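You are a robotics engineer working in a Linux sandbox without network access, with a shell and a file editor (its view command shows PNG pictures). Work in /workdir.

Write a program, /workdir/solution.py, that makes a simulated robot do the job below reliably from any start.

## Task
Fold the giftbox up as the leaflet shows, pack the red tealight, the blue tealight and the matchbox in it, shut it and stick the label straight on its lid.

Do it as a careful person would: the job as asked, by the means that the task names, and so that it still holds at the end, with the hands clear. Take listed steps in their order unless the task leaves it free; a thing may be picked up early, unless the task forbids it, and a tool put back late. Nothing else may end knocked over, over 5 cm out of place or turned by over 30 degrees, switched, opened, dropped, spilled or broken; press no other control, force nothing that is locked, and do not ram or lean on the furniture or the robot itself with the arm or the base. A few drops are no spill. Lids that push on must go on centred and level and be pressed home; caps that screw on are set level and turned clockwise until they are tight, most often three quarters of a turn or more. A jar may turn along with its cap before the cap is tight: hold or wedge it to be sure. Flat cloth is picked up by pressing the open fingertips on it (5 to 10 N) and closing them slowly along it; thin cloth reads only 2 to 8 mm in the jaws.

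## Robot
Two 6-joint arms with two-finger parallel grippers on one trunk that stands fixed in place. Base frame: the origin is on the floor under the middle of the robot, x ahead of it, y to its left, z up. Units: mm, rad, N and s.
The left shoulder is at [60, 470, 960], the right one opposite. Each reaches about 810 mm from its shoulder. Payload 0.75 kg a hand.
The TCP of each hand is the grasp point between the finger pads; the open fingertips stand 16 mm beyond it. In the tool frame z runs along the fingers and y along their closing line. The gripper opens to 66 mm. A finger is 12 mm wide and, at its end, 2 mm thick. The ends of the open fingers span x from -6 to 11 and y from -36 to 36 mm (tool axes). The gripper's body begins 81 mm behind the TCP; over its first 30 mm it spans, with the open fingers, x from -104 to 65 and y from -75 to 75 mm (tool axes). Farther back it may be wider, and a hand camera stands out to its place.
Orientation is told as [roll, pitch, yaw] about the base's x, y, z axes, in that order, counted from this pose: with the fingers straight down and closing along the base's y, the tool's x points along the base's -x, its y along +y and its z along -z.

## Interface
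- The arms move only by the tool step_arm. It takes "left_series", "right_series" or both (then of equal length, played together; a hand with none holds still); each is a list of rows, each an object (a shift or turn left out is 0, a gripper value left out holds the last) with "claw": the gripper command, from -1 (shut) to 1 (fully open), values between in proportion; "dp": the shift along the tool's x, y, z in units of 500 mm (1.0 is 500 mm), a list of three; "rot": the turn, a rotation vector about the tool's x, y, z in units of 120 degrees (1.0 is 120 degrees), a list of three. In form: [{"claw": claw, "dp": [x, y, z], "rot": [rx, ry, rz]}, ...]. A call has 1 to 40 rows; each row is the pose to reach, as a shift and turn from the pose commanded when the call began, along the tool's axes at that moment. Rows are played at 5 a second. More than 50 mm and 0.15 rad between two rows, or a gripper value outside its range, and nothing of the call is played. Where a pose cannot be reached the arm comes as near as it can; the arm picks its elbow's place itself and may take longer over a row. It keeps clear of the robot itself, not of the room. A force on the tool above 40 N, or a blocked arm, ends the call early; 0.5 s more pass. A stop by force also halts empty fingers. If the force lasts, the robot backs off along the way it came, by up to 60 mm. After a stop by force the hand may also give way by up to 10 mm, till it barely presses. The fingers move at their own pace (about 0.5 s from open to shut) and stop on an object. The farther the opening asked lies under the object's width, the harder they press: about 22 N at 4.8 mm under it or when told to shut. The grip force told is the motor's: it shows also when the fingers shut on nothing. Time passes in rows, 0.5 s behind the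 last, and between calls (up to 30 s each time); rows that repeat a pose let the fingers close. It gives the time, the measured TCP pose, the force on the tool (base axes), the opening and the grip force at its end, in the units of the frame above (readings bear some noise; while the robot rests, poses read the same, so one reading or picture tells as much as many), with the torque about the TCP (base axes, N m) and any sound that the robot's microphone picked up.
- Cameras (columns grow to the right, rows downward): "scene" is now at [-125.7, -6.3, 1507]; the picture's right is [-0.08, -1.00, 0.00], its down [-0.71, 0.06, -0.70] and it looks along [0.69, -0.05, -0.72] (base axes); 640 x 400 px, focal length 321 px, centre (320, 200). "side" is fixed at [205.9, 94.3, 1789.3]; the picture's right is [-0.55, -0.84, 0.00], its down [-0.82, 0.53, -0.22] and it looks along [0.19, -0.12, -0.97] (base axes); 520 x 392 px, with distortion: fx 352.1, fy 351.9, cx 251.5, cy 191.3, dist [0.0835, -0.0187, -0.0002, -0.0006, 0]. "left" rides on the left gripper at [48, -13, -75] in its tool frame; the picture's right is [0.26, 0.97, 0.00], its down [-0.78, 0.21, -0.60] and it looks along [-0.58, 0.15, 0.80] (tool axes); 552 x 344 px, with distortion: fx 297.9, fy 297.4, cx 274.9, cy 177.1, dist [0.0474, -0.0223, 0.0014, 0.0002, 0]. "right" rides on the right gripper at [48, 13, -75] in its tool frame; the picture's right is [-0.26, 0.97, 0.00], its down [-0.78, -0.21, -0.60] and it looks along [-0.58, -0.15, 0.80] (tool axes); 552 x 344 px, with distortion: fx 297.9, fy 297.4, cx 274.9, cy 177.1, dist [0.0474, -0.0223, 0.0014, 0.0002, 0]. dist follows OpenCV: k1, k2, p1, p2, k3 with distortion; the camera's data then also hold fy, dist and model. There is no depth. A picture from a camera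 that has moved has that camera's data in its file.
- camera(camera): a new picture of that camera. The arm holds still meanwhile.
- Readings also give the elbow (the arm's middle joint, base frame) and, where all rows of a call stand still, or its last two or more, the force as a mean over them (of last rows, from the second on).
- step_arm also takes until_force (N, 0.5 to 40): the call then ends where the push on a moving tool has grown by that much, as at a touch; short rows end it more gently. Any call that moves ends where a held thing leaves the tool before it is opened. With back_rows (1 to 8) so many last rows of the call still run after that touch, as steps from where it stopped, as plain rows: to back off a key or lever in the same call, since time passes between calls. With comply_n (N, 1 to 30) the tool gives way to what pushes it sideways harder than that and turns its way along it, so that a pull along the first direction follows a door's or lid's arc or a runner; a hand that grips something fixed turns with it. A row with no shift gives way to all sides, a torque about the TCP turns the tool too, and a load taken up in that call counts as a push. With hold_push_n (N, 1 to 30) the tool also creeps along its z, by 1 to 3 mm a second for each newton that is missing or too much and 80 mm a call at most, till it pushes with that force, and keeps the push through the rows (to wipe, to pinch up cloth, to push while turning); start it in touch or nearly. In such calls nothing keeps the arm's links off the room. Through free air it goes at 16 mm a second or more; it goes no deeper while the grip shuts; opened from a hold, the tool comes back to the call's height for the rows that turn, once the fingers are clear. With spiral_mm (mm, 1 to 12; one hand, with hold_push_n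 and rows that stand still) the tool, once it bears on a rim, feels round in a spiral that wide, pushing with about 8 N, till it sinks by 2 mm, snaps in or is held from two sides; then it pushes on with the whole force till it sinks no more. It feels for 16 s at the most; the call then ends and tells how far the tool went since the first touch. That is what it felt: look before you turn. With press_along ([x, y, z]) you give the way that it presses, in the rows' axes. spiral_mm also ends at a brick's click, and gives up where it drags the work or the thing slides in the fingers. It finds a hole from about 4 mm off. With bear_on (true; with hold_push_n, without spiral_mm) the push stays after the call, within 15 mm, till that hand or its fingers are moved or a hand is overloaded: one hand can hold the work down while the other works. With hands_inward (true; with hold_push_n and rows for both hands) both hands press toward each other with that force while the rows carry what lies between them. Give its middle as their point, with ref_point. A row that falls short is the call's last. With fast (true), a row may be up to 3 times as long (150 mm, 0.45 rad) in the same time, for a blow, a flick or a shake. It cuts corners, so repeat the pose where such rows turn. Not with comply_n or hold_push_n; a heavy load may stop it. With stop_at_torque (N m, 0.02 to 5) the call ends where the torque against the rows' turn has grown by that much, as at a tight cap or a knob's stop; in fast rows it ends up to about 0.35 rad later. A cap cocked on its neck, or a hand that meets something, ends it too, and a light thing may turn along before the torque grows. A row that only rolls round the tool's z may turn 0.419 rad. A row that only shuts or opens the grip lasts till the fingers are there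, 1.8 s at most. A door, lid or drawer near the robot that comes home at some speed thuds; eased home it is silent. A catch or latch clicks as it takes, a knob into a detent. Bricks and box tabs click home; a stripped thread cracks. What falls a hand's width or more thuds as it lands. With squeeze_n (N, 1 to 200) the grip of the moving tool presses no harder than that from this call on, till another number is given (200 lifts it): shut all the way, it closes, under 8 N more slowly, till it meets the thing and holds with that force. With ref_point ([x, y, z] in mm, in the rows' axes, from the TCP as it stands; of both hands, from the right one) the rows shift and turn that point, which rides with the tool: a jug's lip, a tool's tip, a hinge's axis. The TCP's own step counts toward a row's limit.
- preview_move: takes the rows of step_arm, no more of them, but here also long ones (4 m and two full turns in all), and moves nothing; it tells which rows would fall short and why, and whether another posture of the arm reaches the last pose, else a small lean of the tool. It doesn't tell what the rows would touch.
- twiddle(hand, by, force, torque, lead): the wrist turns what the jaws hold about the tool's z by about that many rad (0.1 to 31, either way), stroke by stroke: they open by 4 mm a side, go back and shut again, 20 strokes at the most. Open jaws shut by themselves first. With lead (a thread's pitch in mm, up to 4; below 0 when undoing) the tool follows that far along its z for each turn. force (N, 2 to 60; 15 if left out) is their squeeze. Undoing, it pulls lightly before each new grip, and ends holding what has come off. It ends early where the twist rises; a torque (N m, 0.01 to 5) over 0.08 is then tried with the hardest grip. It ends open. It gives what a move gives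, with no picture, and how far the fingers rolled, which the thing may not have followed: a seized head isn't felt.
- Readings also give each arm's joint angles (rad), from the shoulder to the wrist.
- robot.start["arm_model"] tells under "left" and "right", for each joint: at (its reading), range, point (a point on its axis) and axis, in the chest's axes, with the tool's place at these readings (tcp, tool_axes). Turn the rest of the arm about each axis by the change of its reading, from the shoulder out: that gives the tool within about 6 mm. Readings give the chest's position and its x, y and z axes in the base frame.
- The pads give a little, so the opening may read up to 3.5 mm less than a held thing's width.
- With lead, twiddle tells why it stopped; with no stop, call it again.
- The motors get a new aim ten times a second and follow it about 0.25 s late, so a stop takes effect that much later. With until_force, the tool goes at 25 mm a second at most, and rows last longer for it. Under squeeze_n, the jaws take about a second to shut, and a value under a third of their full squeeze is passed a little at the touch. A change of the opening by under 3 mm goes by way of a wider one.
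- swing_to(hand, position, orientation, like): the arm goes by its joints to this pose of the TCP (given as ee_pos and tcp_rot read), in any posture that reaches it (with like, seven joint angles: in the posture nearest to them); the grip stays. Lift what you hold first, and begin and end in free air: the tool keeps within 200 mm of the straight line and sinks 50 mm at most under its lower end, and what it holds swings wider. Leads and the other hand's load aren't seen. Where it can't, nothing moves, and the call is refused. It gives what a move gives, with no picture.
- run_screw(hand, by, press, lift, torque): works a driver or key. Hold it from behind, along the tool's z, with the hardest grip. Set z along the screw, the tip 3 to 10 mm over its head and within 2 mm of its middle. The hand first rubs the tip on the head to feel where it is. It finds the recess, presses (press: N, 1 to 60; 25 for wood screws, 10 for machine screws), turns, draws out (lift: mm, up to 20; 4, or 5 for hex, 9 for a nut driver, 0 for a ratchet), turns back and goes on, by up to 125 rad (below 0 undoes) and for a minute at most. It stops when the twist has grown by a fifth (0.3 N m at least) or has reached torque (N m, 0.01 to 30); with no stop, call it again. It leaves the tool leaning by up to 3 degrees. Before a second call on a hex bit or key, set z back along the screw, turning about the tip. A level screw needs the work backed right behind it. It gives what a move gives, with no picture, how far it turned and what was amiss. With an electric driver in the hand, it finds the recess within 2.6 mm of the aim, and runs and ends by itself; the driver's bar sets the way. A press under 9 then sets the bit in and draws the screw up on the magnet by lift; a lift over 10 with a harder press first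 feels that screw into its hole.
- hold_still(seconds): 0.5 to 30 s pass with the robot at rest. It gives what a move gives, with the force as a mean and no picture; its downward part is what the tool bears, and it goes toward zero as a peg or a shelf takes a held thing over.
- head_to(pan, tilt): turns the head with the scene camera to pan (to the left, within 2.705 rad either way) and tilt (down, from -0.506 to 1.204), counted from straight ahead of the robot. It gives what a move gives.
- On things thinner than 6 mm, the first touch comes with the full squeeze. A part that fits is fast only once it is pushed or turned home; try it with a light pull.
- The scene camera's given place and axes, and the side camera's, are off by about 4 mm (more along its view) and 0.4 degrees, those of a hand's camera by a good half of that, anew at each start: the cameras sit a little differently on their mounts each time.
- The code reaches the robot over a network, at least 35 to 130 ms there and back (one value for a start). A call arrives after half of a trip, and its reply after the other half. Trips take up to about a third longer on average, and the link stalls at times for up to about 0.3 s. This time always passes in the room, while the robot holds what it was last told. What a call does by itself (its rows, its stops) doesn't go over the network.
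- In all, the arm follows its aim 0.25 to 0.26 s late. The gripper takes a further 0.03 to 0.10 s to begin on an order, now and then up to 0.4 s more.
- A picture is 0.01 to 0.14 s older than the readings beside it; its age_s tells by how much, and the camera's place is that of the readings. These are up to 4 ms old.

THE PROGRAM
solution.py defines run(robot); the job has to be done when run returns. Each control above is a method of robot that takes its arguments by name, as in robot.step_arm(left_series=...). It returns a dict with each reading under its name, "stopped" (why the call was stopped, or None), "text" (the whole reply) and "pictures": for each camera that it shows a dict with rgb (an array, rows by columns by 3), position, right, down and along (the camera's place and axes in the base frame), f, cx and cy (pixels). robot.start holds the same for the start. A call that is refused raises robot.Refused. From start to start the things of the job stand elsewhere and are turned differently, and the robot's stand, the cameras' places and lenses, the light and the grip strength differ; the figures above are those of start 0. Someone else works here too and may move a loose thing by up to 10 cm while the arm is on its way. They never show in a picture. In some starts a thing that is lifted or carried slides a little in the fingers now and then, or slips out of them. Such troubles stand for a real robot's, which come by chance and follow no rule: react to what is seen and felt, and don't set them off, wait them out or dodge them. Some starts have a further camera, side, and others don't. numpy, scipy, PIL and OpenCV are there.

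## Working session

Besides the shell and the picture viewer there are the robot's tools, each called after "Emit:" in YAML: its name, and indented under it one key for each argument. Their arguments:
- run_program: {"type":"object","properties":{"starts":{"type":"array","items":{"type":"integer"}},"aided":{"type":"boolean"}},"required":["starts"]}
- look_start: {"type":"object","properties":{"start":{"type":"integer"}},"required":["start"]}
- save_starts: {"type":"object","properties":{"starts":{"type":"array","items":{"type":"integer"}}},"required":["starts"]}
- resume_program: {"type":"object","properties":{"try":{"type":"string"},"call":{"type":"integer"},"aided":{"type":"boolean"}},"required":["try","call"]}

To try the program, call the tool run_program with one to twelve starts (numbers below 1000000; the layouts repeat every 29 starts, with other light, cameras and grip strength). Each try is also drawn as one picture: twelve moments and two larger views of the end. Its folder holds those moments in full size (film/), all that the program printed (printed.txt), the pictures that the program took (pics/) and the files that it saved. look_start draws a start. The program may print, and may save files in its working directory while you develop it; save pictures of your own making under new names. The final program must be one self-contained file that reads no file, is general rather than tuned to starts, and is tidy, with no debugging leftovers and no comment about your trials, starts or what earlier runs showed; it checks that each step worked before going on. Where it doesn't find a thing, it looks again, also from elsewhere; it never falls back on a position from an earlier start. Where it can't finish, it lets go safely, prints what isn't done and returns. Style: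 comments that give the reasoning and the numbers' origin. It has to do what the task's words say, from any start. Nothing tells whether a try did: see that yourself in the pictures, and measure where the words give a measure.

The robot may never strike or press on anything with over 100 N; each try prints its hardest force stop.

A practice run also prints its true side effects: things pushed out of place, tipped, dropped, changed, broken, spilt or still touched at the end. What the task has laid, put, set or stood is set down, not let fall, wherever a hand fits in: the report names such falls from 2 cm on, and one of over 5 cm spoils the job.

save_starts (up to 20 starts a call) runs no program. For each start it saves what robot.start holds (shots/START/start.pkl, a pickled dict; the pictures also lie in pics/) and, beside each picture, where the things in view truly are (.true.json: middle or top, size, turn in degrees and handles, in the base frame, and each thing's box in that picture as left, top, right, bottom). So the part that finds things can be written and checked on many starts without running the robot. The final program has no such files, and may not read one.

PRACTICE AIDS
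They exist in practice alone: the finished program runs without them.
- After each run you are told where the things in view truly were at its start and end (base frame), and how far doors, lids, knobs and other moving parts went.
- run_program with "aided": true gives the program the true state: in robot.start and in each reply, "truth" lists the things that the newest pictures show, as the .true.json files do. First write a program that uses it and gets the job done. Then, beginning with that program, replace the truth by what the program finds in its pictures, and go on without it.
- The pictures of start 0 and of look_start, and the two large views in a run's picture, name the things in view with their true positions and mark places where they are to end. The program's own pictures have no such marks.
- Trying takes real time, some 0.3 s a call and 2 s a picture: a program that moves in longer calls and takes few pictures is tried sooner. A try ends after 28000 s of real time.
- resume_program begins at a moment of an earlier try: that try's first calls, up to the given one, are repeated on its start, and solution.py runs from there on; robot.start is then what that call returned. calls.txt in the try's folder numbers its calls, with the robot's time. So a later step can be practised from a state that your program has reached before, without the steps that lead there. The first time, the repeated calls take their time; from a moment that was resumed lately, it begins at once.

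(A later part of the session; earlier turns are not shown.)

```bash
cd /workdir; ls dev; wc -l dev/*.py
```

```text
base0.py
cal4.pkl
cal4.py
design.py
devlib.py
e1.py
e10.py
e11.py
e12.py
e13.py
e14.py
e15.py
e16.py
e17.py
e18.py
e19.py
e2.py
e20.py
e21.py
e22.py
e23.py
e24.py
e25.py
e26.py
e27.py
e28.py
e29.py
e3.py
e30.py
e31.py
e32.py
e33.py
e34.py
e35.py
e36.py
e37.py
e38.py
e4.py
e5.py
e6.py
e7.py
e8.py
e9.py
f0.pkl
fit0.py
fit1.py
hull.py
idk.py
idn.py
lay.py
lib.py
mk.sh
o1.txt
o2.txt
p1_kin.py
p2_arm.py
p3_rig.py
p4_shapes.py
p5_strokes.py
p6_sight.py
p7_room.py
p8_hands.py
plan.py
rect.py
sv.py
t.py
t2.py
util.py
    62 dev/base0.py
    32 dev/cal4.py
    86 dev/design.py
   235 dev/devlib.py
    32 dev/e1.py
    17 dev/e10.py
    21 dev/e11.py
    23 dev/e12.py
    28 dev/e13.py
    16 dev/e14.py
    23 dev/e15.py
    39 dev/e16.py
    40 dev/e17.py
    30 dev/e18.py
    30 dev/e19.py
    28 dev/e2.py
    17 dev/e20.py
    26 dev/e21.py
    14 dev/e22.py
    14 dev/e23.py
    39 dev/e24.py
    17 dev/e25.py
    26 dev/e26.py
    25 dev/e27.py
    27 dev/e28.py
    22 dev/e29.py
    15 dev/e3.py
    15 dev/e30.py
    17 dev/e31.py
    21 dev/e32.py
    14 dev/e33.py
     6 dev/e34.py
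    11 dev/e35.py
    21 dev/e36.py
    37 dev/e37.py
     6 dev/e38.py
    16 dev/e4.py
    21 dev/e5.py
    18 dev/e6.py
    21 dev/e7.py
    21 dev/e8.py
    18 dev/e9.py
    74 dev/fit0.py
    41 dev/fit1.py
    17 dev/hull.py
    31 dev/idk.py
    19 dev/idn.py
    10 dev/lay.py
    38 dev/lib.py
   125 dev/p1_kin.py
    97 dev/p2_arm.py
   115 dev/p3_rig.py
   110 dev/p4_shapes.py
    57 dev/p5_strokes.py
   270 dev/p6_sight.py
   117 dev/p7_room.py
   100 dev/p8_hands.py
   116 dev/plan.py
    13 dev/rect.py
    25 dev/sv.py
    22 dev/t.py
     3 dev/t2.py
    15 dev/util.py
  2662 total
```

```bash
cd /workdir/dev; cat p1_kin.py p2_arm.py p3_rig.py
```

```text
import cv2
import numpy as np
from scipy import ndimage
from scipy.spatial import ConvexHull
from scipy.spatial.transform import Rotation

DEG = np.pi / 180
LEFT, RIGHT = "left", "right"
HANDS = (LEFT, RIGHT)


# ---------------------------------------------------------------- rigid motions

def turn(v):
    """Rotation matrix of a rotation vector."""
    return cv2.Rodrigues(np.asarray(v, float))[0]


def turn_of(R):
    """Rotation vector of a rotation matrix."""
    return Rotation.from_matrix(R).as_rotvec()


def rx(a):
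    c, s = np.cos(a), np.sin(a)
    return np.array([[1, 0, 0], [0, c, -s], [0, s, c]])


def ry(a):
    c, s = np.cos(a), np.sin(a)
    return np.array([[c, 0, s], [0, 1, 0], [-s, 0, c]])


def rz(a):
    c, s = np.cos(a), np.sin(a)
    return np.array([[c, -s, 0], [s, c, 0], [0, 0, 1]])


def frame(R=None, p=(0, 0, 0)):
    """4 x 4 pose from axes and origin."""
    T = np.eye(4)
    if R is not None:
        T[:3, :3] = R
    T[:3, 3] = p
    return T


def inverse(T):
    return frame(T[:3, :3].T, -T[:3, :3].T @ T[:3, 3])


def apply(T, points):
    return np.asarray(points, float) @ T[:3, :3].T + T[:3, 3]


def shifted(T, d):
    return frame(T[:3, :3], T[:3, 3] + d)


def unit(v):
    v = np.asarray(v, float)
    return v / np.linalg.norm(v)


# ---------------------------------------------------------------- the arms' geometry
# Link lengths and joint directions are those of robot.start["arm_model"].

DOWN = np.diag([-1.0, 1.0, -1.0])        # tool axes at roll = pitch = yaw = 0
FLANGE = np.array([[0, 0, 1.0], [0, 1, 0], [-1, 0, 0]])
MIRROR = {LEFT: -1, RIGHT: 1}            # the left arm counts joints 1, 4 and 6 the other way
UPPER_ARM = np.array([60.0, 0, 300])
FOREARM, WRIST_TO_TCP = 300.0, 199.7
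JOINT_MIN = np.array([-3.05, -1.81, 0.04, -3.05, -1.83, -3.05])
JOINT_MAX = np.array([3.05, 1.22, 3.10, 3.05, 2.19, 3.05])


def shoulder(hand):
    return np.array([60.0, -470.0 * MIRROR[hand], 960.0])


def links(hand, q):
    """Elbow, wrist, the six joint axes and the tool's axes at the joint angles q."""
    s = MIRROR[hand]
    R = rz(s * q[0]) @ ry(q[1])
    elbow = shoulder(hand) + R @ UPPER_ARM
    R = R @ ry(q[2] - np.pi / 2)
    wrist = elbow + FOREARM * R[:, 0]
    axes = [np.array([0, 0, s]), R[:, 1], R[:, 1], s * R[:, 0]]
    R = R @ rx(s * q[3]) @ ry(q[4])
    axes += [R[:, 1], s * R[:, 0]]
    return elbow, wrist, np.array(axes), R @ rx(s * q[5]) @ FLANGE


def forward(hand, q):
    _, wrist, _, R = links(hand, q)
    return frame(R, wrist + WRIST_TO_TCP * R[:, 2])


def joints_for(hand, T):
    """Joint angles (elbow up, wrist bent down) for a tool pose; stretched out if it is too far."""
    s = MIRROR[hand]
    w = T[:3, 3] - WRIST_TO_TCP * T[:3, 2] - shoulder(hand)
    heading, r = np.arctan2(w[1], w[0]), np.hypot(w[0], w[1])
    d, upper = np.hypot(r, w[2]), np.linalg.norm(UPPER_ARM)
    rise = np.arctan2(w[2], r) + np.arccos(min(1, (upper ** 2 + d ** 2 - FOREARM ** 2) / (2 * upper * d)))
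    q2 = np.pi / 2 - rise - np.arctan2(UPPER_ARM[0], UPPER_ARM[2])
    slope = np.arctan2(w[2] - upper * np.sin(rise), r - upper * np.cos(rise))
    M = (rz(heading) @ ry(-slope)).T @ T[:3, :3] @ FLANGE.T
    return np.array([s * heading, q2, np.pi / 2 - slope - q2, s * np.arctan2(M[1, 0], -M[2, 0]),
                     np.arccos(np.clip(M[0, 0], -1, 1)), s * np.arctan2(M[0, 1], M[0, 2])])


def gravity_torque(hand, q):
    """Torque (N m) of the arm's own weight at each joint, from rough link masses (kg)."""
    elbow, wrist, axes, R = links(hand, q)
    base = shoulder(hand)
    masses = np.array([0.8, 0.32, 0.41, 0.12, 0.6])
    centres = np.array([base + 0.7 * (elbow - base), elbow + 0.35 * (wrist - elbow),
                        elbow + 0.87 * (wrist - elbow), wrist + 45 * R[:, 2],
                        wrist + 105 * R[:, 2] - 12 * R[:, 0]])
    torque = np.zeros(6)
    for j, pivot in ((1, base), (2, elbow), (3, wrist), (4, wrist), (5, wrist)):
        lever = masses[j - 1:] @ (centres[j - 1:] - pivot)
        torque[j] = 9.81e-3 * (lever[0] * axes[j, 1] - lever[1] * axes[j, 0])
    return torque


# ---------------------------------------------------------------- true poses and motion

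TIP = np.array([3.8, 0.0, 16.0])         # middle of the shut fingertips' end, in tool axes


class Arm:
    """One arm: where it truly is, and what to command so that it truly gets somewhere.

    `error` says how the real arm differs from its readings: six joint zeros (rad), the shift
    (mm) and tilt (rad) of its foot, and the turn and shift of the camera on its mount.
    SPREAD is the size to expect of each.
    The motors lag their command by a sag under gravity and by a band of friction against the
    way they last moved; both are added to the command, and trimmed from what is read.
    """

    SPREAD = np.r_[[3 * DEG] * 6, [10] * 3, [0.4 * DEG] * 2, [0.25 * DEG] * 3, 1.5, 1.5, 3.5]
    SAG = np.array([0, 0.16, 0.16, 0.8, 0.35, 0]) * DEG          # per N m
    GIVE = np.array([0.5, 0.15, 0.15, 0.65, 0.2, 1.5]) * DEG   # per N m of a load on the tool
    BAND = np.array([0.29, 0.62, 0.40, 0.10, 0.10, 0.22]) * DEG
    REVERSAL = 0.08 * DEG                # travel over which the friction is taken to turn round

    def __init__(self, hand):
        self.hand = hand
        self.error = np.zeros(len(self.SPREAD))
        self.mount = None                # the camera's nominal pose in tool axes
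        self.band = self.BAND.copy()
        self.trim = np.zeros(6)
        self.drag = np.zeros(6)          # -1 to 1: which way each joint was last driven
        self.q = self.read = self.command = self.goal = None
        self.adrift = True               # the commanded pose is known only roughly
        self.opening, self.claw = 66.0, 1.0
        self.force, self.push = np.zeros(3), np.zeros(3)

    def take(self, reply):
        axes = Rotation.from_euler("xyz", reply[self.hand + "_tcp_rot"]).as_matrix() @ DOWN
        self.read = frame(axes, reply[self.hand + "_ee_pos"])
        self.q = joints_for(self.hand, self.read)
        self.opening = reply[self.hand + "_opening"]
        self.force = np.array(reply.get(self.hand + "_mean force", reply[self.hand + "_contact_force"]))

    @property
    def foot(self):
        R, base = turn([*self.error[9:11], 0]), shoulder(self.hand)
        return frame(R, base - R @ base + self.error[6:9])

    def pose_at(self, q):
        return self.foot @ forward(self.hand, q + self.error[:6])

    @property
    def pose(self):
        return self.pose_at(self.q)

    def camera_at(self, q):
        return self.pose_at(q) @ self.mount @ frame(turn(self.error[11:14]), self.error[14:17])

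    def reading_for(self, T):
        """The joint readings at which the tool truly has the pose T."""
        return joints_for(self.hand, inverse(self.foot) @ T) - self.error[:6]

    def command_for(self, q, push=(0, 0, 0)):
        """The pose to command so that the joints read q while the fingertips push with `push` (N)."""
        elbow, wrist, axes, R = links(self.hand, q)
        levers = wrist + (WRIST_TO_TCP + TIP[2]) * R[:, 2] - np.array([shoulder(self.hand)] * 2 + [elbow] + [wrist] * 3)
        torque = np.cross(axes, levers) @ np.asarray(push, float) / 1000
        return forward(self.hand, q - self.SAG * gravity_torque(self.hand, q) + self.GIVE * torque
                       + self.trim + self.band * self.drag)

    def commands(self, path, boost=0):
        """The commands that take the tool through a path of (true pose, claw, push)."""
        commands, before = [], self.q
        for T, _, push in path:
            q = self.reading_for(T)
            self.drag = np.clip(self.drag + (q - before) / self.REVERSAL, -1, 1)
            before = q
            commands.append(self.command_for(q + boost, push))
        return commands

    def row(self, command, claw):
        step = inverse(self.command) @ command
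        return {"dp": (step[:3, 3] / 500).tolist(), "rot": (turn_of(step[:3, :3]) / (120 * DEG)).tolist(),
                "claw": float(claw)}

    def learn(self, moved):
        """After a move through free air, put a little of what is left over into trim and band.

        A joint scatters by 0.2 degrees from move to move. Far more means that the robot has
        changed the commanded pose by itself, as it does after an overload.
        """
        miss = self.reading_for(self.goal) - self.q
        if np.abs(miss * [1, 1, 1, 0.6, 0.8, 0.5]).max() > 0.85 * DEG:
            self.adrift = True
        elif not self.adrift:
            sure = (np.abs(moved) > 0.3 * DEG) & (np.abs(self.drag) > 0.99) & (moved * self.drag > 0)
            self.trim += 0.1 * miss * sure
            self.band = np.clip(self.band + 0.08 * miss * self.drag * sure, 0.6 * self.BAND, 1.5 * self.BAND)


def rows_between(A, B, speed, most=0.12):
    """Rows needed from A to B. A row lasts 0.2 s; a turn counts like the way of the wrist, 200 mm away."""
    way = np.linalg.norm(apply(B, TIP) - apply(A, TIP))
    angle = np.linalg.norm(turn_of(A[:3, :3].T @ B[:3, :3]))
    return max(1, int(np.ceil(max(max(way, 200 * angle) / (0.2 * speed), angle / most) - 1e-6)))


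def blend(A, B, share):
    """The pose that far from A to B, with the fingertips on a straight line."""
    R = A[:3, :3] @ turn(share * turn_of(A[:3, :3].T @ B[:3, :3]))
    return frame(R, (1 - share) * apply(A, TIP) + share * apply(B, TIP) - R @ TIP)


class Rig:
    """The robot, moved by true tool poses."""

    def __init__(self, robot):
        self.robot = robot
        self.arms = {hand: Arm(hand) for hand in HANDS}
        self.heard = ""
        self.take(robot.start)
        for arm in self.arms.values():
            arm.command, arm.goal = arm.read, arm.pose
            arm.mount = camera_mount(arm.hand, robot.start)

    def take(self, reply):
        self.reply = reply
        self.heard += reply["text"]
        for arm in self.arms.values():
            arm.take(reply)

    def call(self, name, **arguments):
        reply = getattr(self.robot, name)(**arguments)
        if "left_ee_pos" in reply:
            self.take(reply)
        return reply

    def swing(self, hand, T):
        """Go by the joints to T. Afterwards the commanded pose is known exactly."""
        arm = self.arms[hand]
        q = arm.reading_for(T)
        arm.drag = np.sign(q - arm.q)
        command = arm.command_for(q)
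        self.call("swing_to", hand=hand, position=command[:3, 3].tolist(), like=np.insert(q, 2, 0).tolist(),
                  orientation=Rotation.from_matrix(command[:3, :3] @ DOWN).as_euler("xyz").tolist())
        arm.command, arm.goal, arm.push, arm.adrift = command, T, np.zeros(3), False

    def play(self, paths, free=False, boost=0, **options):
        """Play paths of (pose, claw, push) for one hand or both. Returns why it stopped early, or None."""
        arms, length = [self.arms[hand] for hand in paths], max(len(path) for path in paths.values())
        paths = [path + [path[-1]] * (length - len(path)) for path in paths.values()]
        before, rows = [arm.q for arm in arms], [[(arm.command, arm.claw) for arm in arms]]
        for commands, keys in zip(zip(*[arm.commands(path, boost) for arm, path in zip(arms, paths)]), zip(*paths)):
            last = rows[-1]
            parts = max(rows_between(A, B, 230, 0.14) for (A, _), B in zip(last, commands))
            rows += [[(blend(A, B, (k + 1) / parts), key[1]) for (A, _), B, key in zip(last, commands, keys)]
                     for k in range(parts)]
        for chunk in np.array_split(np.arange(1, len(rows)), (len(rows) + 38) // 40):
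            reply = self.call("step_arm", **options, **{arm.hand + "_series": [arm.row(*rows[k][n]) for k in chunk]
                                                        for n, arm in enumerate(arms)})
            for arm, (command, claw) in zip(arms, rows[chunk[-1]]):
                arm.command, arm.claw = command, claw
            stopped = reply["stopped"] or ("out of reach" if "out of reach" in reply["text"] else None)
            if stopped:
                for arm in arms:
                    # The command now lies somewhere in the friction band round the place reached.
                    arm.drag, arm.push = np.zeros(6), np.zeros(3)
                    arm.command, arm.goal, arm.adrift = arm.command_for(arm.q), arm.pose, True
                return stopped
        for arm, path, q in zip(arms, paths, before):
            arm.goal, _, arm.push = path[-1]
            if free:
                arm.learn(arm.q - q)
        return None

    def move(self, keys, speed=150, free=False, **options):
        """keys: for each hand that moves, its keys. Both hands pass their n-th keys together.

        A key is a pose, (pose, claw) or (pose, claw, push); a claw of None stays as it is.
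        """
        paths = {hand: [] for hand in keys}
        state = {hand: (self.arms[hand].goal, self.arms[hand].claw, self.arms[hand].push) for hand in keys}
        for n in range(max(len(k) for k in keys.values())):
            legs = {}
            for hand, its in keys.items():
                key = its[min(n, len(its) - 1)]
                B, claw, push = ((key if isinstance(key, tuple) else (key,)) + (None, None))[:3]
                legs[hand] = (B, state[hand][1] if claw is None else claw, np.zeros(3) if push is None else push)
            count = max(rows_between(state[hand][0], legs[hand][0], speed) for hand in keys)
            for hand, (B, to, harder) in legs.items():
                A, claw, push = state[hand]
                paths[hand] += [(blend(A, B, t), claw + (to - claw) * t, push + (harder - push) * t)
                                for t in np.arange(1, count + 1) / count]
            state = legs
        return self.play(paths, free, **options)

    def miss(self, hand):
        arm = self.arms[hand]
        return apply(arm.goal, TIP) - apply(arm.pose, TIP)

    def settle(self, hand, within=1.2, tries=3):
        """In free air: nudge until the fingertips are within so many mm of their goal."""
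        arm, boost = self.arms[hand], np.zeros(6)
        if arm.adrift:
            self.swing(hand, arm.goal)
        for _ in range(tries):
            if np.linalg.norm(self.miss(hand)) <= within:
                return
            gap = arm.reading_for(arm.goal) - arm.q
            # A joint that stuck although it was driven that way needs a little more.
            boost = np.where(gap * arm.drag > 0, boost + 0.7 * np.clip(gap, -0.5 * DEG, 0.5 * DEG), 0)
            arm.drag = np.zeros(6)
            self.play({hand: [(arm.goal, arm.claw, np.zeros(3))] * 2}, boost=boost)
```

```bash
cd /workdir/dev; cat p4_shapes.py p5_strokes.py p7_room.py p8_hands.py
```

```text
# ---------------------------------------------------------------- the box's geometry
# Box axes: X to the right, Y toward the lid, Z up, from the middle of the floor panel, on the mat.
# Outlines and creases (mm) are measured on the flat blank. The card is 2 mm thick and folds about
# its middle; a positive angle folds a panel toward the side that lies up.

CARD = 2.0


def both_sides(half):
    return half + [(-x, y) for x, y in half[::-1]]


def blank_panels():
    """name: (the panel it hangs on, a point of its crease, the way it points from there, outline)."""
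    ear = [(113.5, 48), (151, 48), (155.5, 52), (155.5, 75.5), (132, 90.2), (113.5, 91.5)]
    panels = {
        "floor": (None, (0, 0), (0, 1), both_sides([(116, -46), (116, 46)])),
        "front": ("floor", (0, -46), (0, -1), both_sides([(113.3, -46), (113.3, -93)])),
        "back": ("floor", (0, 46), (0, 1), both_sides([(113.3, 46), (113.3, 93)])),
        "lid": ("back", (0, 92.5), (0, 1), both_sides([(108, 92.5), (108, 183)])),
        "tuck": ("lid", (0, 183), (0, 1), both_sides([(104, 183), (104, 207), (101, 214), (97, 219.5),
                                                      (92, 223), (85, 225)]))}
    for s in (-1, 1):
        for name, parent, x, outline in (
                ("outer", "floor", 116, [(116, -47), (163, -47), (163, 47), (116, 47)]),
                ("top", ("outer", s), 163, [(163, -44), (168, -44), (168, 44), (163, 44)]),
                ("inner", ("top", s), 168, [(168, -44), (213.4, -40.8), (213.4, 40.8), (168, 44)]),
                ("front ear", "front", 113.5, [(x, -y) for x, y in ear]),
                ("back ear", "back", 113.5, ear),
                ("wing", "lid", 107.5, [(107.5, 95), (118, 98), (128, 105.5), (137.5, 117), (147, 133.5),
                                        (147, 165), (107.5, 178.8)])):
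            panels[name, s] = (parent, (s * x, 0), (s, 0), [(s * x, y) for x, y in outline])
    return panels


PANELS = blank_panels()


def panel_poses(angles, box=np.eye(4)):
    """For each panel, the motion that takes it from the flat blank to these angles (degrees)."""
    poses = {}
    for name, (parent, point, way, _) in PANELS.items():
        pivot = np.array([*point, CARD / 2])
        R = turn(angles.get(name, 0) * DEG * np.array([way[1], -way[0], 0.0]))
        poses[name] = (box if parent is None else poses[parent]) @ frame(R, pivot - R @ pivot)
    return poses


def along_outline(outline, step):
    """Points at most `step` apart round an outline."""
    corners = np.array(outline, float)
    return np.vstack([np.linspace(a, b, int(np.ceil(np.linalg.norm(b - a) / step)), endpoint=False)
                      for a, b in zip(corners, np.roll(corners, -1, 0))])


def panel_points(outline, step=7.0):
    """Points in a panel's middle plane: close together on its rim, a grid within."""
    corners = np.array(outline, np.float32)
    low, high = corners.min(0), corners.max(0)
    grid = [(x, y) for x in np.arange(low[0] + step / 2, high[0], step) for y in np.arange(low[1] + step / 2, high[1], step)
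            if cv2.pointPolygonTest(corners, (float(x), float(y)), True) > 2]
    flat = np.vstack([along_outline(outline, 3.0), np.reshape(grid, (-1, 2))])
    return np.c_[flat, np.full(len(flat), CARD / 2)]


PANEL_POINTS = {name: panel_points(panel[3]) for name, panel in PANELS.items()}


# ---------------------------------------------------------------- the hand's geometry
# Convex parts in tool axes (mm), from the robot's description and the hand's look in the cameras.

def block(xs, ys, zs):
    return np.array([(x, y, z) for x in xs for y in ys for z in zs], float)


class Convex:
    def __init__(self, corners):
        self.corners = np.asarray(corners, float)
        self.planes = np.unique(ConvexHull(self.corners).equations.round(5), axis=0).astype(np.float32)

    def distance(self, points):
        """How far points lie outside (never more than truly); below zero inside."""
        return (self.planes[:, :3] @ points.T + self.planes[:, 3:]).max(0)


# The finger on the +y side when shut, by its cross-sections; the other is its mirror image.
FINGER = Convex(np.vstack([block((-1, 8.5), (0, 2), [16]), block((-19, 19), (3.5, 22), [-35]),
                           block((-28, 28), (5, 26), [-55, -80])]))
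BODY = {hand: [Convex(block((-30, 30), (-76, 76), (-103, -77))),                    # the fingers' rail
               Convex(block((-35, 32), (-38, 38), (-215, -100))),                   # motor and wrist
               Convex(block((-112, -25), (-28, 28), (-143, -96))),                  # the big camera
               Convex(block((25, 67), 13 * MIRROR[hand] + np.array([-13, 13]), (-98, -72)))]
        for hand in HANDS}


def finger_distance(points, opening):
    folded = points.copy()
    folded[:, 1] = np.abs(folded[:, 1]) - opening / 2
    return FINGER.distance(folded)


def body_distance(hand, points):
    return np.min([part.distance(points) for part in BODY[hand]], 0)


def hand_corners(hand, opening):
    finger = FINGER.corners + [0, opening / 2, 0]
    return np.vstack([finger, finger * [1, -1, 1]] + [part.corners for part in BODY[hand]])


# ---------------------------------------------------------------- placing a finger on a panel

def orient(lean_x, lean_y, spin):
    """Tool axes in box axes: the hand leans toward +X and +Y and is spun about itself (degrees).

    With no spin the jaws close along X and the big camera is on the side of the lid.
    """
    return turn(np.array([-lean_y, lean_x, 0.0]) * DEG) @ rz(spin * DEG) @ np.array([[0, -1, 0], [-1, 0, 0], [0, 0, -1.0]])


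def lean_of(R):
    """The inverse of orient."""
    tilt = np.cross([0, 0, 1], -R[:, 2])
    tilt *= np.arccos(np.clip(-R[2, 2], -1, 1)) / max(np.linalg.norm(tilt), 1e-9)
    rest = turn(-tilt) @ R @ orient(0, 0, 0).T
    return np.array([tilt[1], -tilt[0], np.arctan2(rest[1, 0], rest[0, 0])]) / DEG


def tip_of(opening=0, finger=0):
    """Middle of the end of the finger on the tool's +y (1) or -y (-1) side, or of both (0)."""
    return TIP + [0, finger * (opening / 2 + 1), 0]


def tip_at(point, lean, opening=0, finger=0):
    R = orient(*lean)
    return frame(R, np.asarray(point, float) - R @ tip_of(opening, finger))


def claw_for(opening):
    return opening / 33 - 1                  # the jaws open to 66 mm


def touch(pose, name, spot, lean, opening=0, finger=0, side=-1):
    """The tool pose at which a finger just touches a panel near `spot` (a point of the flat blank).

    `side` is -1 for the face that lay on the mat, 1 for the other. The fingers are wedges, so the
    flank may meet the panel's rim before the end meets its face.
    """
    away = side * pose[:3, 2]
    T = tip_at(apply(pose, [*spot, CARD / 2 + side]), lean, opening, finger)
    way = T[:3, :3].T @ away
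    back = 4.5 * abs(way[0]) + (1 if finger else 2) * abs(way[1])       # half the size of the end
    rim = along_outline(PANELS[name][3], 2.0)
    rim = apply(inverse(T) @ pose, np.c_[rim, np.full(len(rim), CARD / 2 + side)])
    for s in (finger,) if finger else (-1, 1):
        rate = -FINGER.planes[:, :3] @ (way * [1, s, 1]) + 1e-6
        reach = -(FINGER.planes[:, :3] @ (rim * [1, s, 1] - [0, opening / 2, 0]).T + FINGER.planes[:, 3:]) / rate[:, None]
        leaves, enters = reach[rate > 0].min(0), reach[rate < 0].max(0)
        back = max(back, leaves[leaves > enters].max(initial=0))
    return shifted(T, away * back)


def lean_at(leans, angle):
    """The lean at an angle of a stroke, from a table {angle: lean}."""
    return np.array([np.interp(angle, list(leans), column) for column in zip(*leans.values())])


# ---------------------------------------------------------------- keeping clear of things

TABLE = MAT - 8                          # the board is 8 mm thick
DECK = np.array([180.0, 833.0])          # x and z of the front edge of the robot's own platform
LEAFLET_X = 720.0                        # the leaflet stands beyond this
FOREARM_RADIUS = 42.0


def shell(xs, ys, zs, step=12.0):
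    """Points all over a block's faces."""
    axes = [np.linspace(a, b, int((b - a) / step) + 2) for a, b in (xs, ys, zs)]
    points = np.stack(np.meshgrid(*axes), -1).reshape(-1, 3)
    return points[((points == points.min(0)) | (points == points.max(0))).any(1)]


BODY_SHELL = {hand: np.vstack([shell(*zip(part.corners.min(0), part.corners.max(0)), 20) for part in BODY[hand]])
              for hand in HANDS}
FINGER_SHELL = np.vstack([np.linspace(FINGER.corners[k], FINGER.corners[n], 6)
                          for k, n in ((0, 4), (1, 5), (2, 6), (3, 7), (4, 8), (5, 10), (6, 12), (7, 14))])


def hand_shell(hand, opening):
    finger = FINGER_SHELL + [0, opening / 2, 0]
    return np.vstack([finger, finger * [1, -1, 1], BODY_SHELL[hand]])


def segment_distance(points, a, b):
    share = np.clip((points - a) @ (b - a) / ((b - a) @ (b - a)), 0, 1)
    return np.linalg.norm(points - a - share[:, None] * (b - a), axis=1)


def strain(arm, T):
    """0 if the arm takes the pose with ease; grows as it nears a limit, to 1 at the limit and on."""
    q = arm.reading_for(T)
    short = np.linalg.norm(arm.pose_at(q)[:3, 3] - T[:3, 3])
    # A straight wrist (joint 5 at 0) or a stretched elbow (joint 3 at 2.94) makes the joints race.
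    margins = np.r_[q - JOINT_MIN, JOINT_MAX - q, q[4] - 0.12, 2.75 - q[2], 2.4 - abs(q[3])]
    return max(0, 1 - (margins.min() - 0.08) / 0.15) + max(0, short - 1)


class Room:
    """What a hand could run into: the box, the things on the table, the robot's platform, the other arm."""

    def __init__(self, arms):
        self.arms = arms
        self.box = None
        self.solids = {}                 # name: points on its surface

    def obstacles(self, hand, box=True, other=True, without=()):
        clouds = [points for name, points in self.solids.items() if name not in without]
        if box and self.box is not None:
            clouds += [apply(pose, PANEL_POINTS[name][::2]) for name, pose in zip(NAMES, self.box.poses())
                       if name not in without]
        if other:
            arm = self.arms[LEFT if hand == RIGHT else RIGHT]
            clouds.append(apply(arm.goal, hand_shell(arm.hand, 33 * (arm.claw + 1))))
            elbow, wrist, axes, _ = links(arm.hand, joints_for(arm.hand, arm.goal))
            ring = FOREARM_RADIUS * np.array([turn(axes[3] * k * np.pi / 4) @ axes[2] for k in range(8)])
            clouds.append((np.linspace(elbow, wrist + 30 * unit(wrist - elbow), 14)[:, None] + ring).reshape(-1, 3))
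        return np.vstack(clouds + [np.zeros((1, 3))]).astype(np.float32)

    def gap(self, hand, T, opening, obstacles, ground=True):
        """The least distance (mm) of hand and forearm from the obstacles and the fixed surroundings."""
        local = ((obstacles - T[:3, 3]) @ T[:3, :3]).astype(np.float32)
        near = local[(np.abs(local - [-20, 0, -100]) < [135, 120, 160]).all(1)]
        gaps = [40.0]
        if len(near):
            gaps += [finger_distance(near, opening).min(), body_distance(hand, near).min()]
        elbow, wrist, _, _ = links(hand, joints_for(hand, T))
        gaps.append(segment_distance(obstacles, elbow, wrist).min() - FOREARM_RADIUS)
        outside = hand_shell(hand, opening)
        points = apply(T, outside)
        gaps += [LEAFLET_X - points[:, 0].max(), (points[0 if ground else len(FINGER_SHELL) * 2:, 2] - MAT).min()]
        # The robot minds its platform by its readings, the hand meets it by its true pose.
        read = apply(forward(hand, self.arms[hand].reading_for(T)), outside)
        gaps.append(np.max(np.vstack([points, read])[:, ::2] - DECK, axis=1).min() - 10)
        return min(gaps)

    def route(self, hand, goal, opening, obstacles, margin=18.0):
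        """Poses from where the hand is to the goal: away, across by the joints, and in."""
        arm = self.arms[hand]

        def cost(poses):
            gaps = np.array([self.gap(hand, T, opening, obstacles) for T in poses])
            return (np.maximum(0, margin - gaps) ** 2).sum() + 300 * np.maximum(0, 2 - gaps).sum()

        def exits(T):
            found = []
            outward, up = np.array([0, -MIRROR[hand], 0]), np.array([0, 0, 1])
            for way in (0 * up, 40 * up, 90 * up, 160 * up, -50 * T[:3, 2], 70 * outward, 70 * outward + 60 * up,
                        -70 * T[:3, 2] + 70 * up, 130 * outward + 120 * up):
                count = int(np.linalg.norm(way) / 12) + 1
                poses = [shifted(T, way * k / count) for k in range(count + 1)]
                if not way.any() or strain(arm, poses[-1]) < 1:
                    found.append((cost(poses[1:]) * way.any() + 0.3 * np.linalg.norm(way), poses))
            return found

        def across(A, B):
            a, b = arm.reading_for(A), arm.reading_for(B)
            count = int(np.abs(b - a) @ [500, 450, 350, 150, 200, 80] / 25) + 2
            return [A] + [arm.pose_at(q) for q in np.linspace(a, b, count + 1)[1:-1]] + [B]

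        direct = across(arm.goal, goal)
        if cost(direct[1:-1]) == 0:
            return direct
        best, entries = (np.inf, None), exits(goal)
        for ends, away, back in sorted(((a[0] + b[0], a[1], b[1]) for a in exits(arm.goal) for b in entries),
                                       key=lambda choice: choice[0]):
            if ends >= best[0]:
                break
            middle = across(away[-1], back[-1])
            total = ends + cost(middle[1:-1]) + 2 * len(middle)
            if total < best[0]:
                best = (total, [away[-1]] + middle[1:-1] + [back[-1], goal])
        return best[1]


# ---------------------------------------------------------------- moving about and looking

class Unfinished(Exception):
    """The job cannot go on."""


def side_hand(side):
    return RIGHT if side > 0 else LEFT


def mirrored(lean, side):
    """Leans are written for the right hand on the box's right side."""
    return np.array([side * lean[0], lean[1], side * lean[2]], float)


AHEAD = rz(-90 * DEG)                    # box axes when its front faces the robot
AT_REST = (330, 360, MAT + 190), (15, 0, 20)        # fingertips (x, outward, z) and lean of an idle hand

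# Fingertips (from the middle of the blank) and leans for calibrating: from high up to low down,
# with the turns of the wrist that the folding needs.
CALIBRATION = [((90, -30, 150), (10, 15, 0)), ((150, 0, 110), (10, 0, 85)), ((110, 50, 70), (15, 5, 170)),
               ((100, 0, 50), (35, 5, 130)), ((90, 20, 50), (38, 12, 70)), ((110, -20, 45), (35, 10, 0)),
               ((120, 0, 45), (5, -18, -45)), ((150, -70, 50), (-8, 22, 25))]


class Worker(Rig):
    """The robot, with what it knows of the room."""

    def __init__(self, robot):
        super().__init__(robot)
        self.room = Room(self.arms)
        self.head_error = np.zeros(6)

    @property
    def box(self):
        return self.room.box

    def travel(self, hand, T, claw=None, speed=180, without=()):
        """Through free air to T; the jaws go to `claw` once the hand has drawn away."""
        arm = self.arms[hand]
        claw = arm.claw if claw is None else claw
        opening = 33 * (max(claw, arm.claw) + 1)
        keys = self.room.route(hand, T, opening, self.room.obstacles(hand, without=without))
        if arm.adrift:
            self.move({hand: [keys[0]]})
            self.swing(hand, keys[0])
        paths = [(arm.goal, arm.claw, np.zeros(3))]
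        # Thin the keys out to rows of even pace.
        dense = [blend(A, B, (k + 1) / n) for A, B in zip([arm.goal] + keys, keys)
                 for n in [rows_between(A, B, 20)] for k in range(n)]
        away = rows_between(arm.goal, keys[0], 20)
        for k, (pose, after) in enumerate(zip(dense, dense[1:] + [None])):
            if after is None or rows_between(paths[-1][0], after, speed) > 1 or k == away - 1:
                paths.append((pose, claw if k >= away else arm.claw, np.zeros(3)))
        stopped = self.play({hand: paths[1:]}, free=True)
        if arm.adrift and not stopped:
            self.swing(hand, T)
        return stopped

    def rest(self, hand):
        (x, y, z), lean = AT_REST
        side = MIRROR[hand]
        self.travel(hand, frame(AHEAD, (x, -side * y, z)) @ tip_at((0, 0, 0), mirrored(lean, side)), 1)

    def eased(self, hand, T, margin):
        """T, drawn toward the shoulder until it is in easy reach and raised until it is clear."""
        obstacles = self.room.obstacles(hand)
        for _ in range(25):
            if strain(self.arms[hand], T) > 0.3:
                T = shifted(T, 12 * unit((shoulder(hand) - T[:3, 3]) * [1, 1, 0]))
            elif self.room.gap(hand, T, 66, obstacles) < margin:
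                T = shifted(T, [0, 0, 10])
        return T

    def view(self, camera):
        picture = self.call("camera", camera=camera)["pictures"][camera]
        if camera in HANDS:
            return hand_view(self.arms[camera], picture)
        given = camera_pose(picture)
        return View(picture, lambda: given @ frame(turn(self.head_error[:3]), self.head_error[3:]))

    def calibrate(self, hand):
        """Learn the arm's errors from how the flat blank shows in its camera."""
        arm, side, views = self.arms[hand], MIRROR[hand], []
        middle = frame(AHEAD, apply(self.box.frame, [0, 66, 0]))
        for n, ((x, y, z), lean) in enumerate(CALIBRATION):
            T = middle @ tip_at((side * x, y, z), mirrored(lean, side))
            self.travel(hand, self.eased(hand, T, 35 if n < 2 else 20), 1)
            views.append(self.view(hand))
            reading = arm.reading_for(arm.goal)
            matches = fit(self.box, views, [(arm.error, 0 * arm.SPREAD, arm.SPREAD)],
                          (70, 50, 35, 25, 15, 8, 4) if n < 2 else (25, 12, 6, 4))
            arm.goal = arm.pose_at(reading)
            self.note("cal", hand, n, "%.2f" % agreement(self.box, matches[-1:]))
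        return agreement(self.box, matches)

    def note(self, *words):
        pass
```

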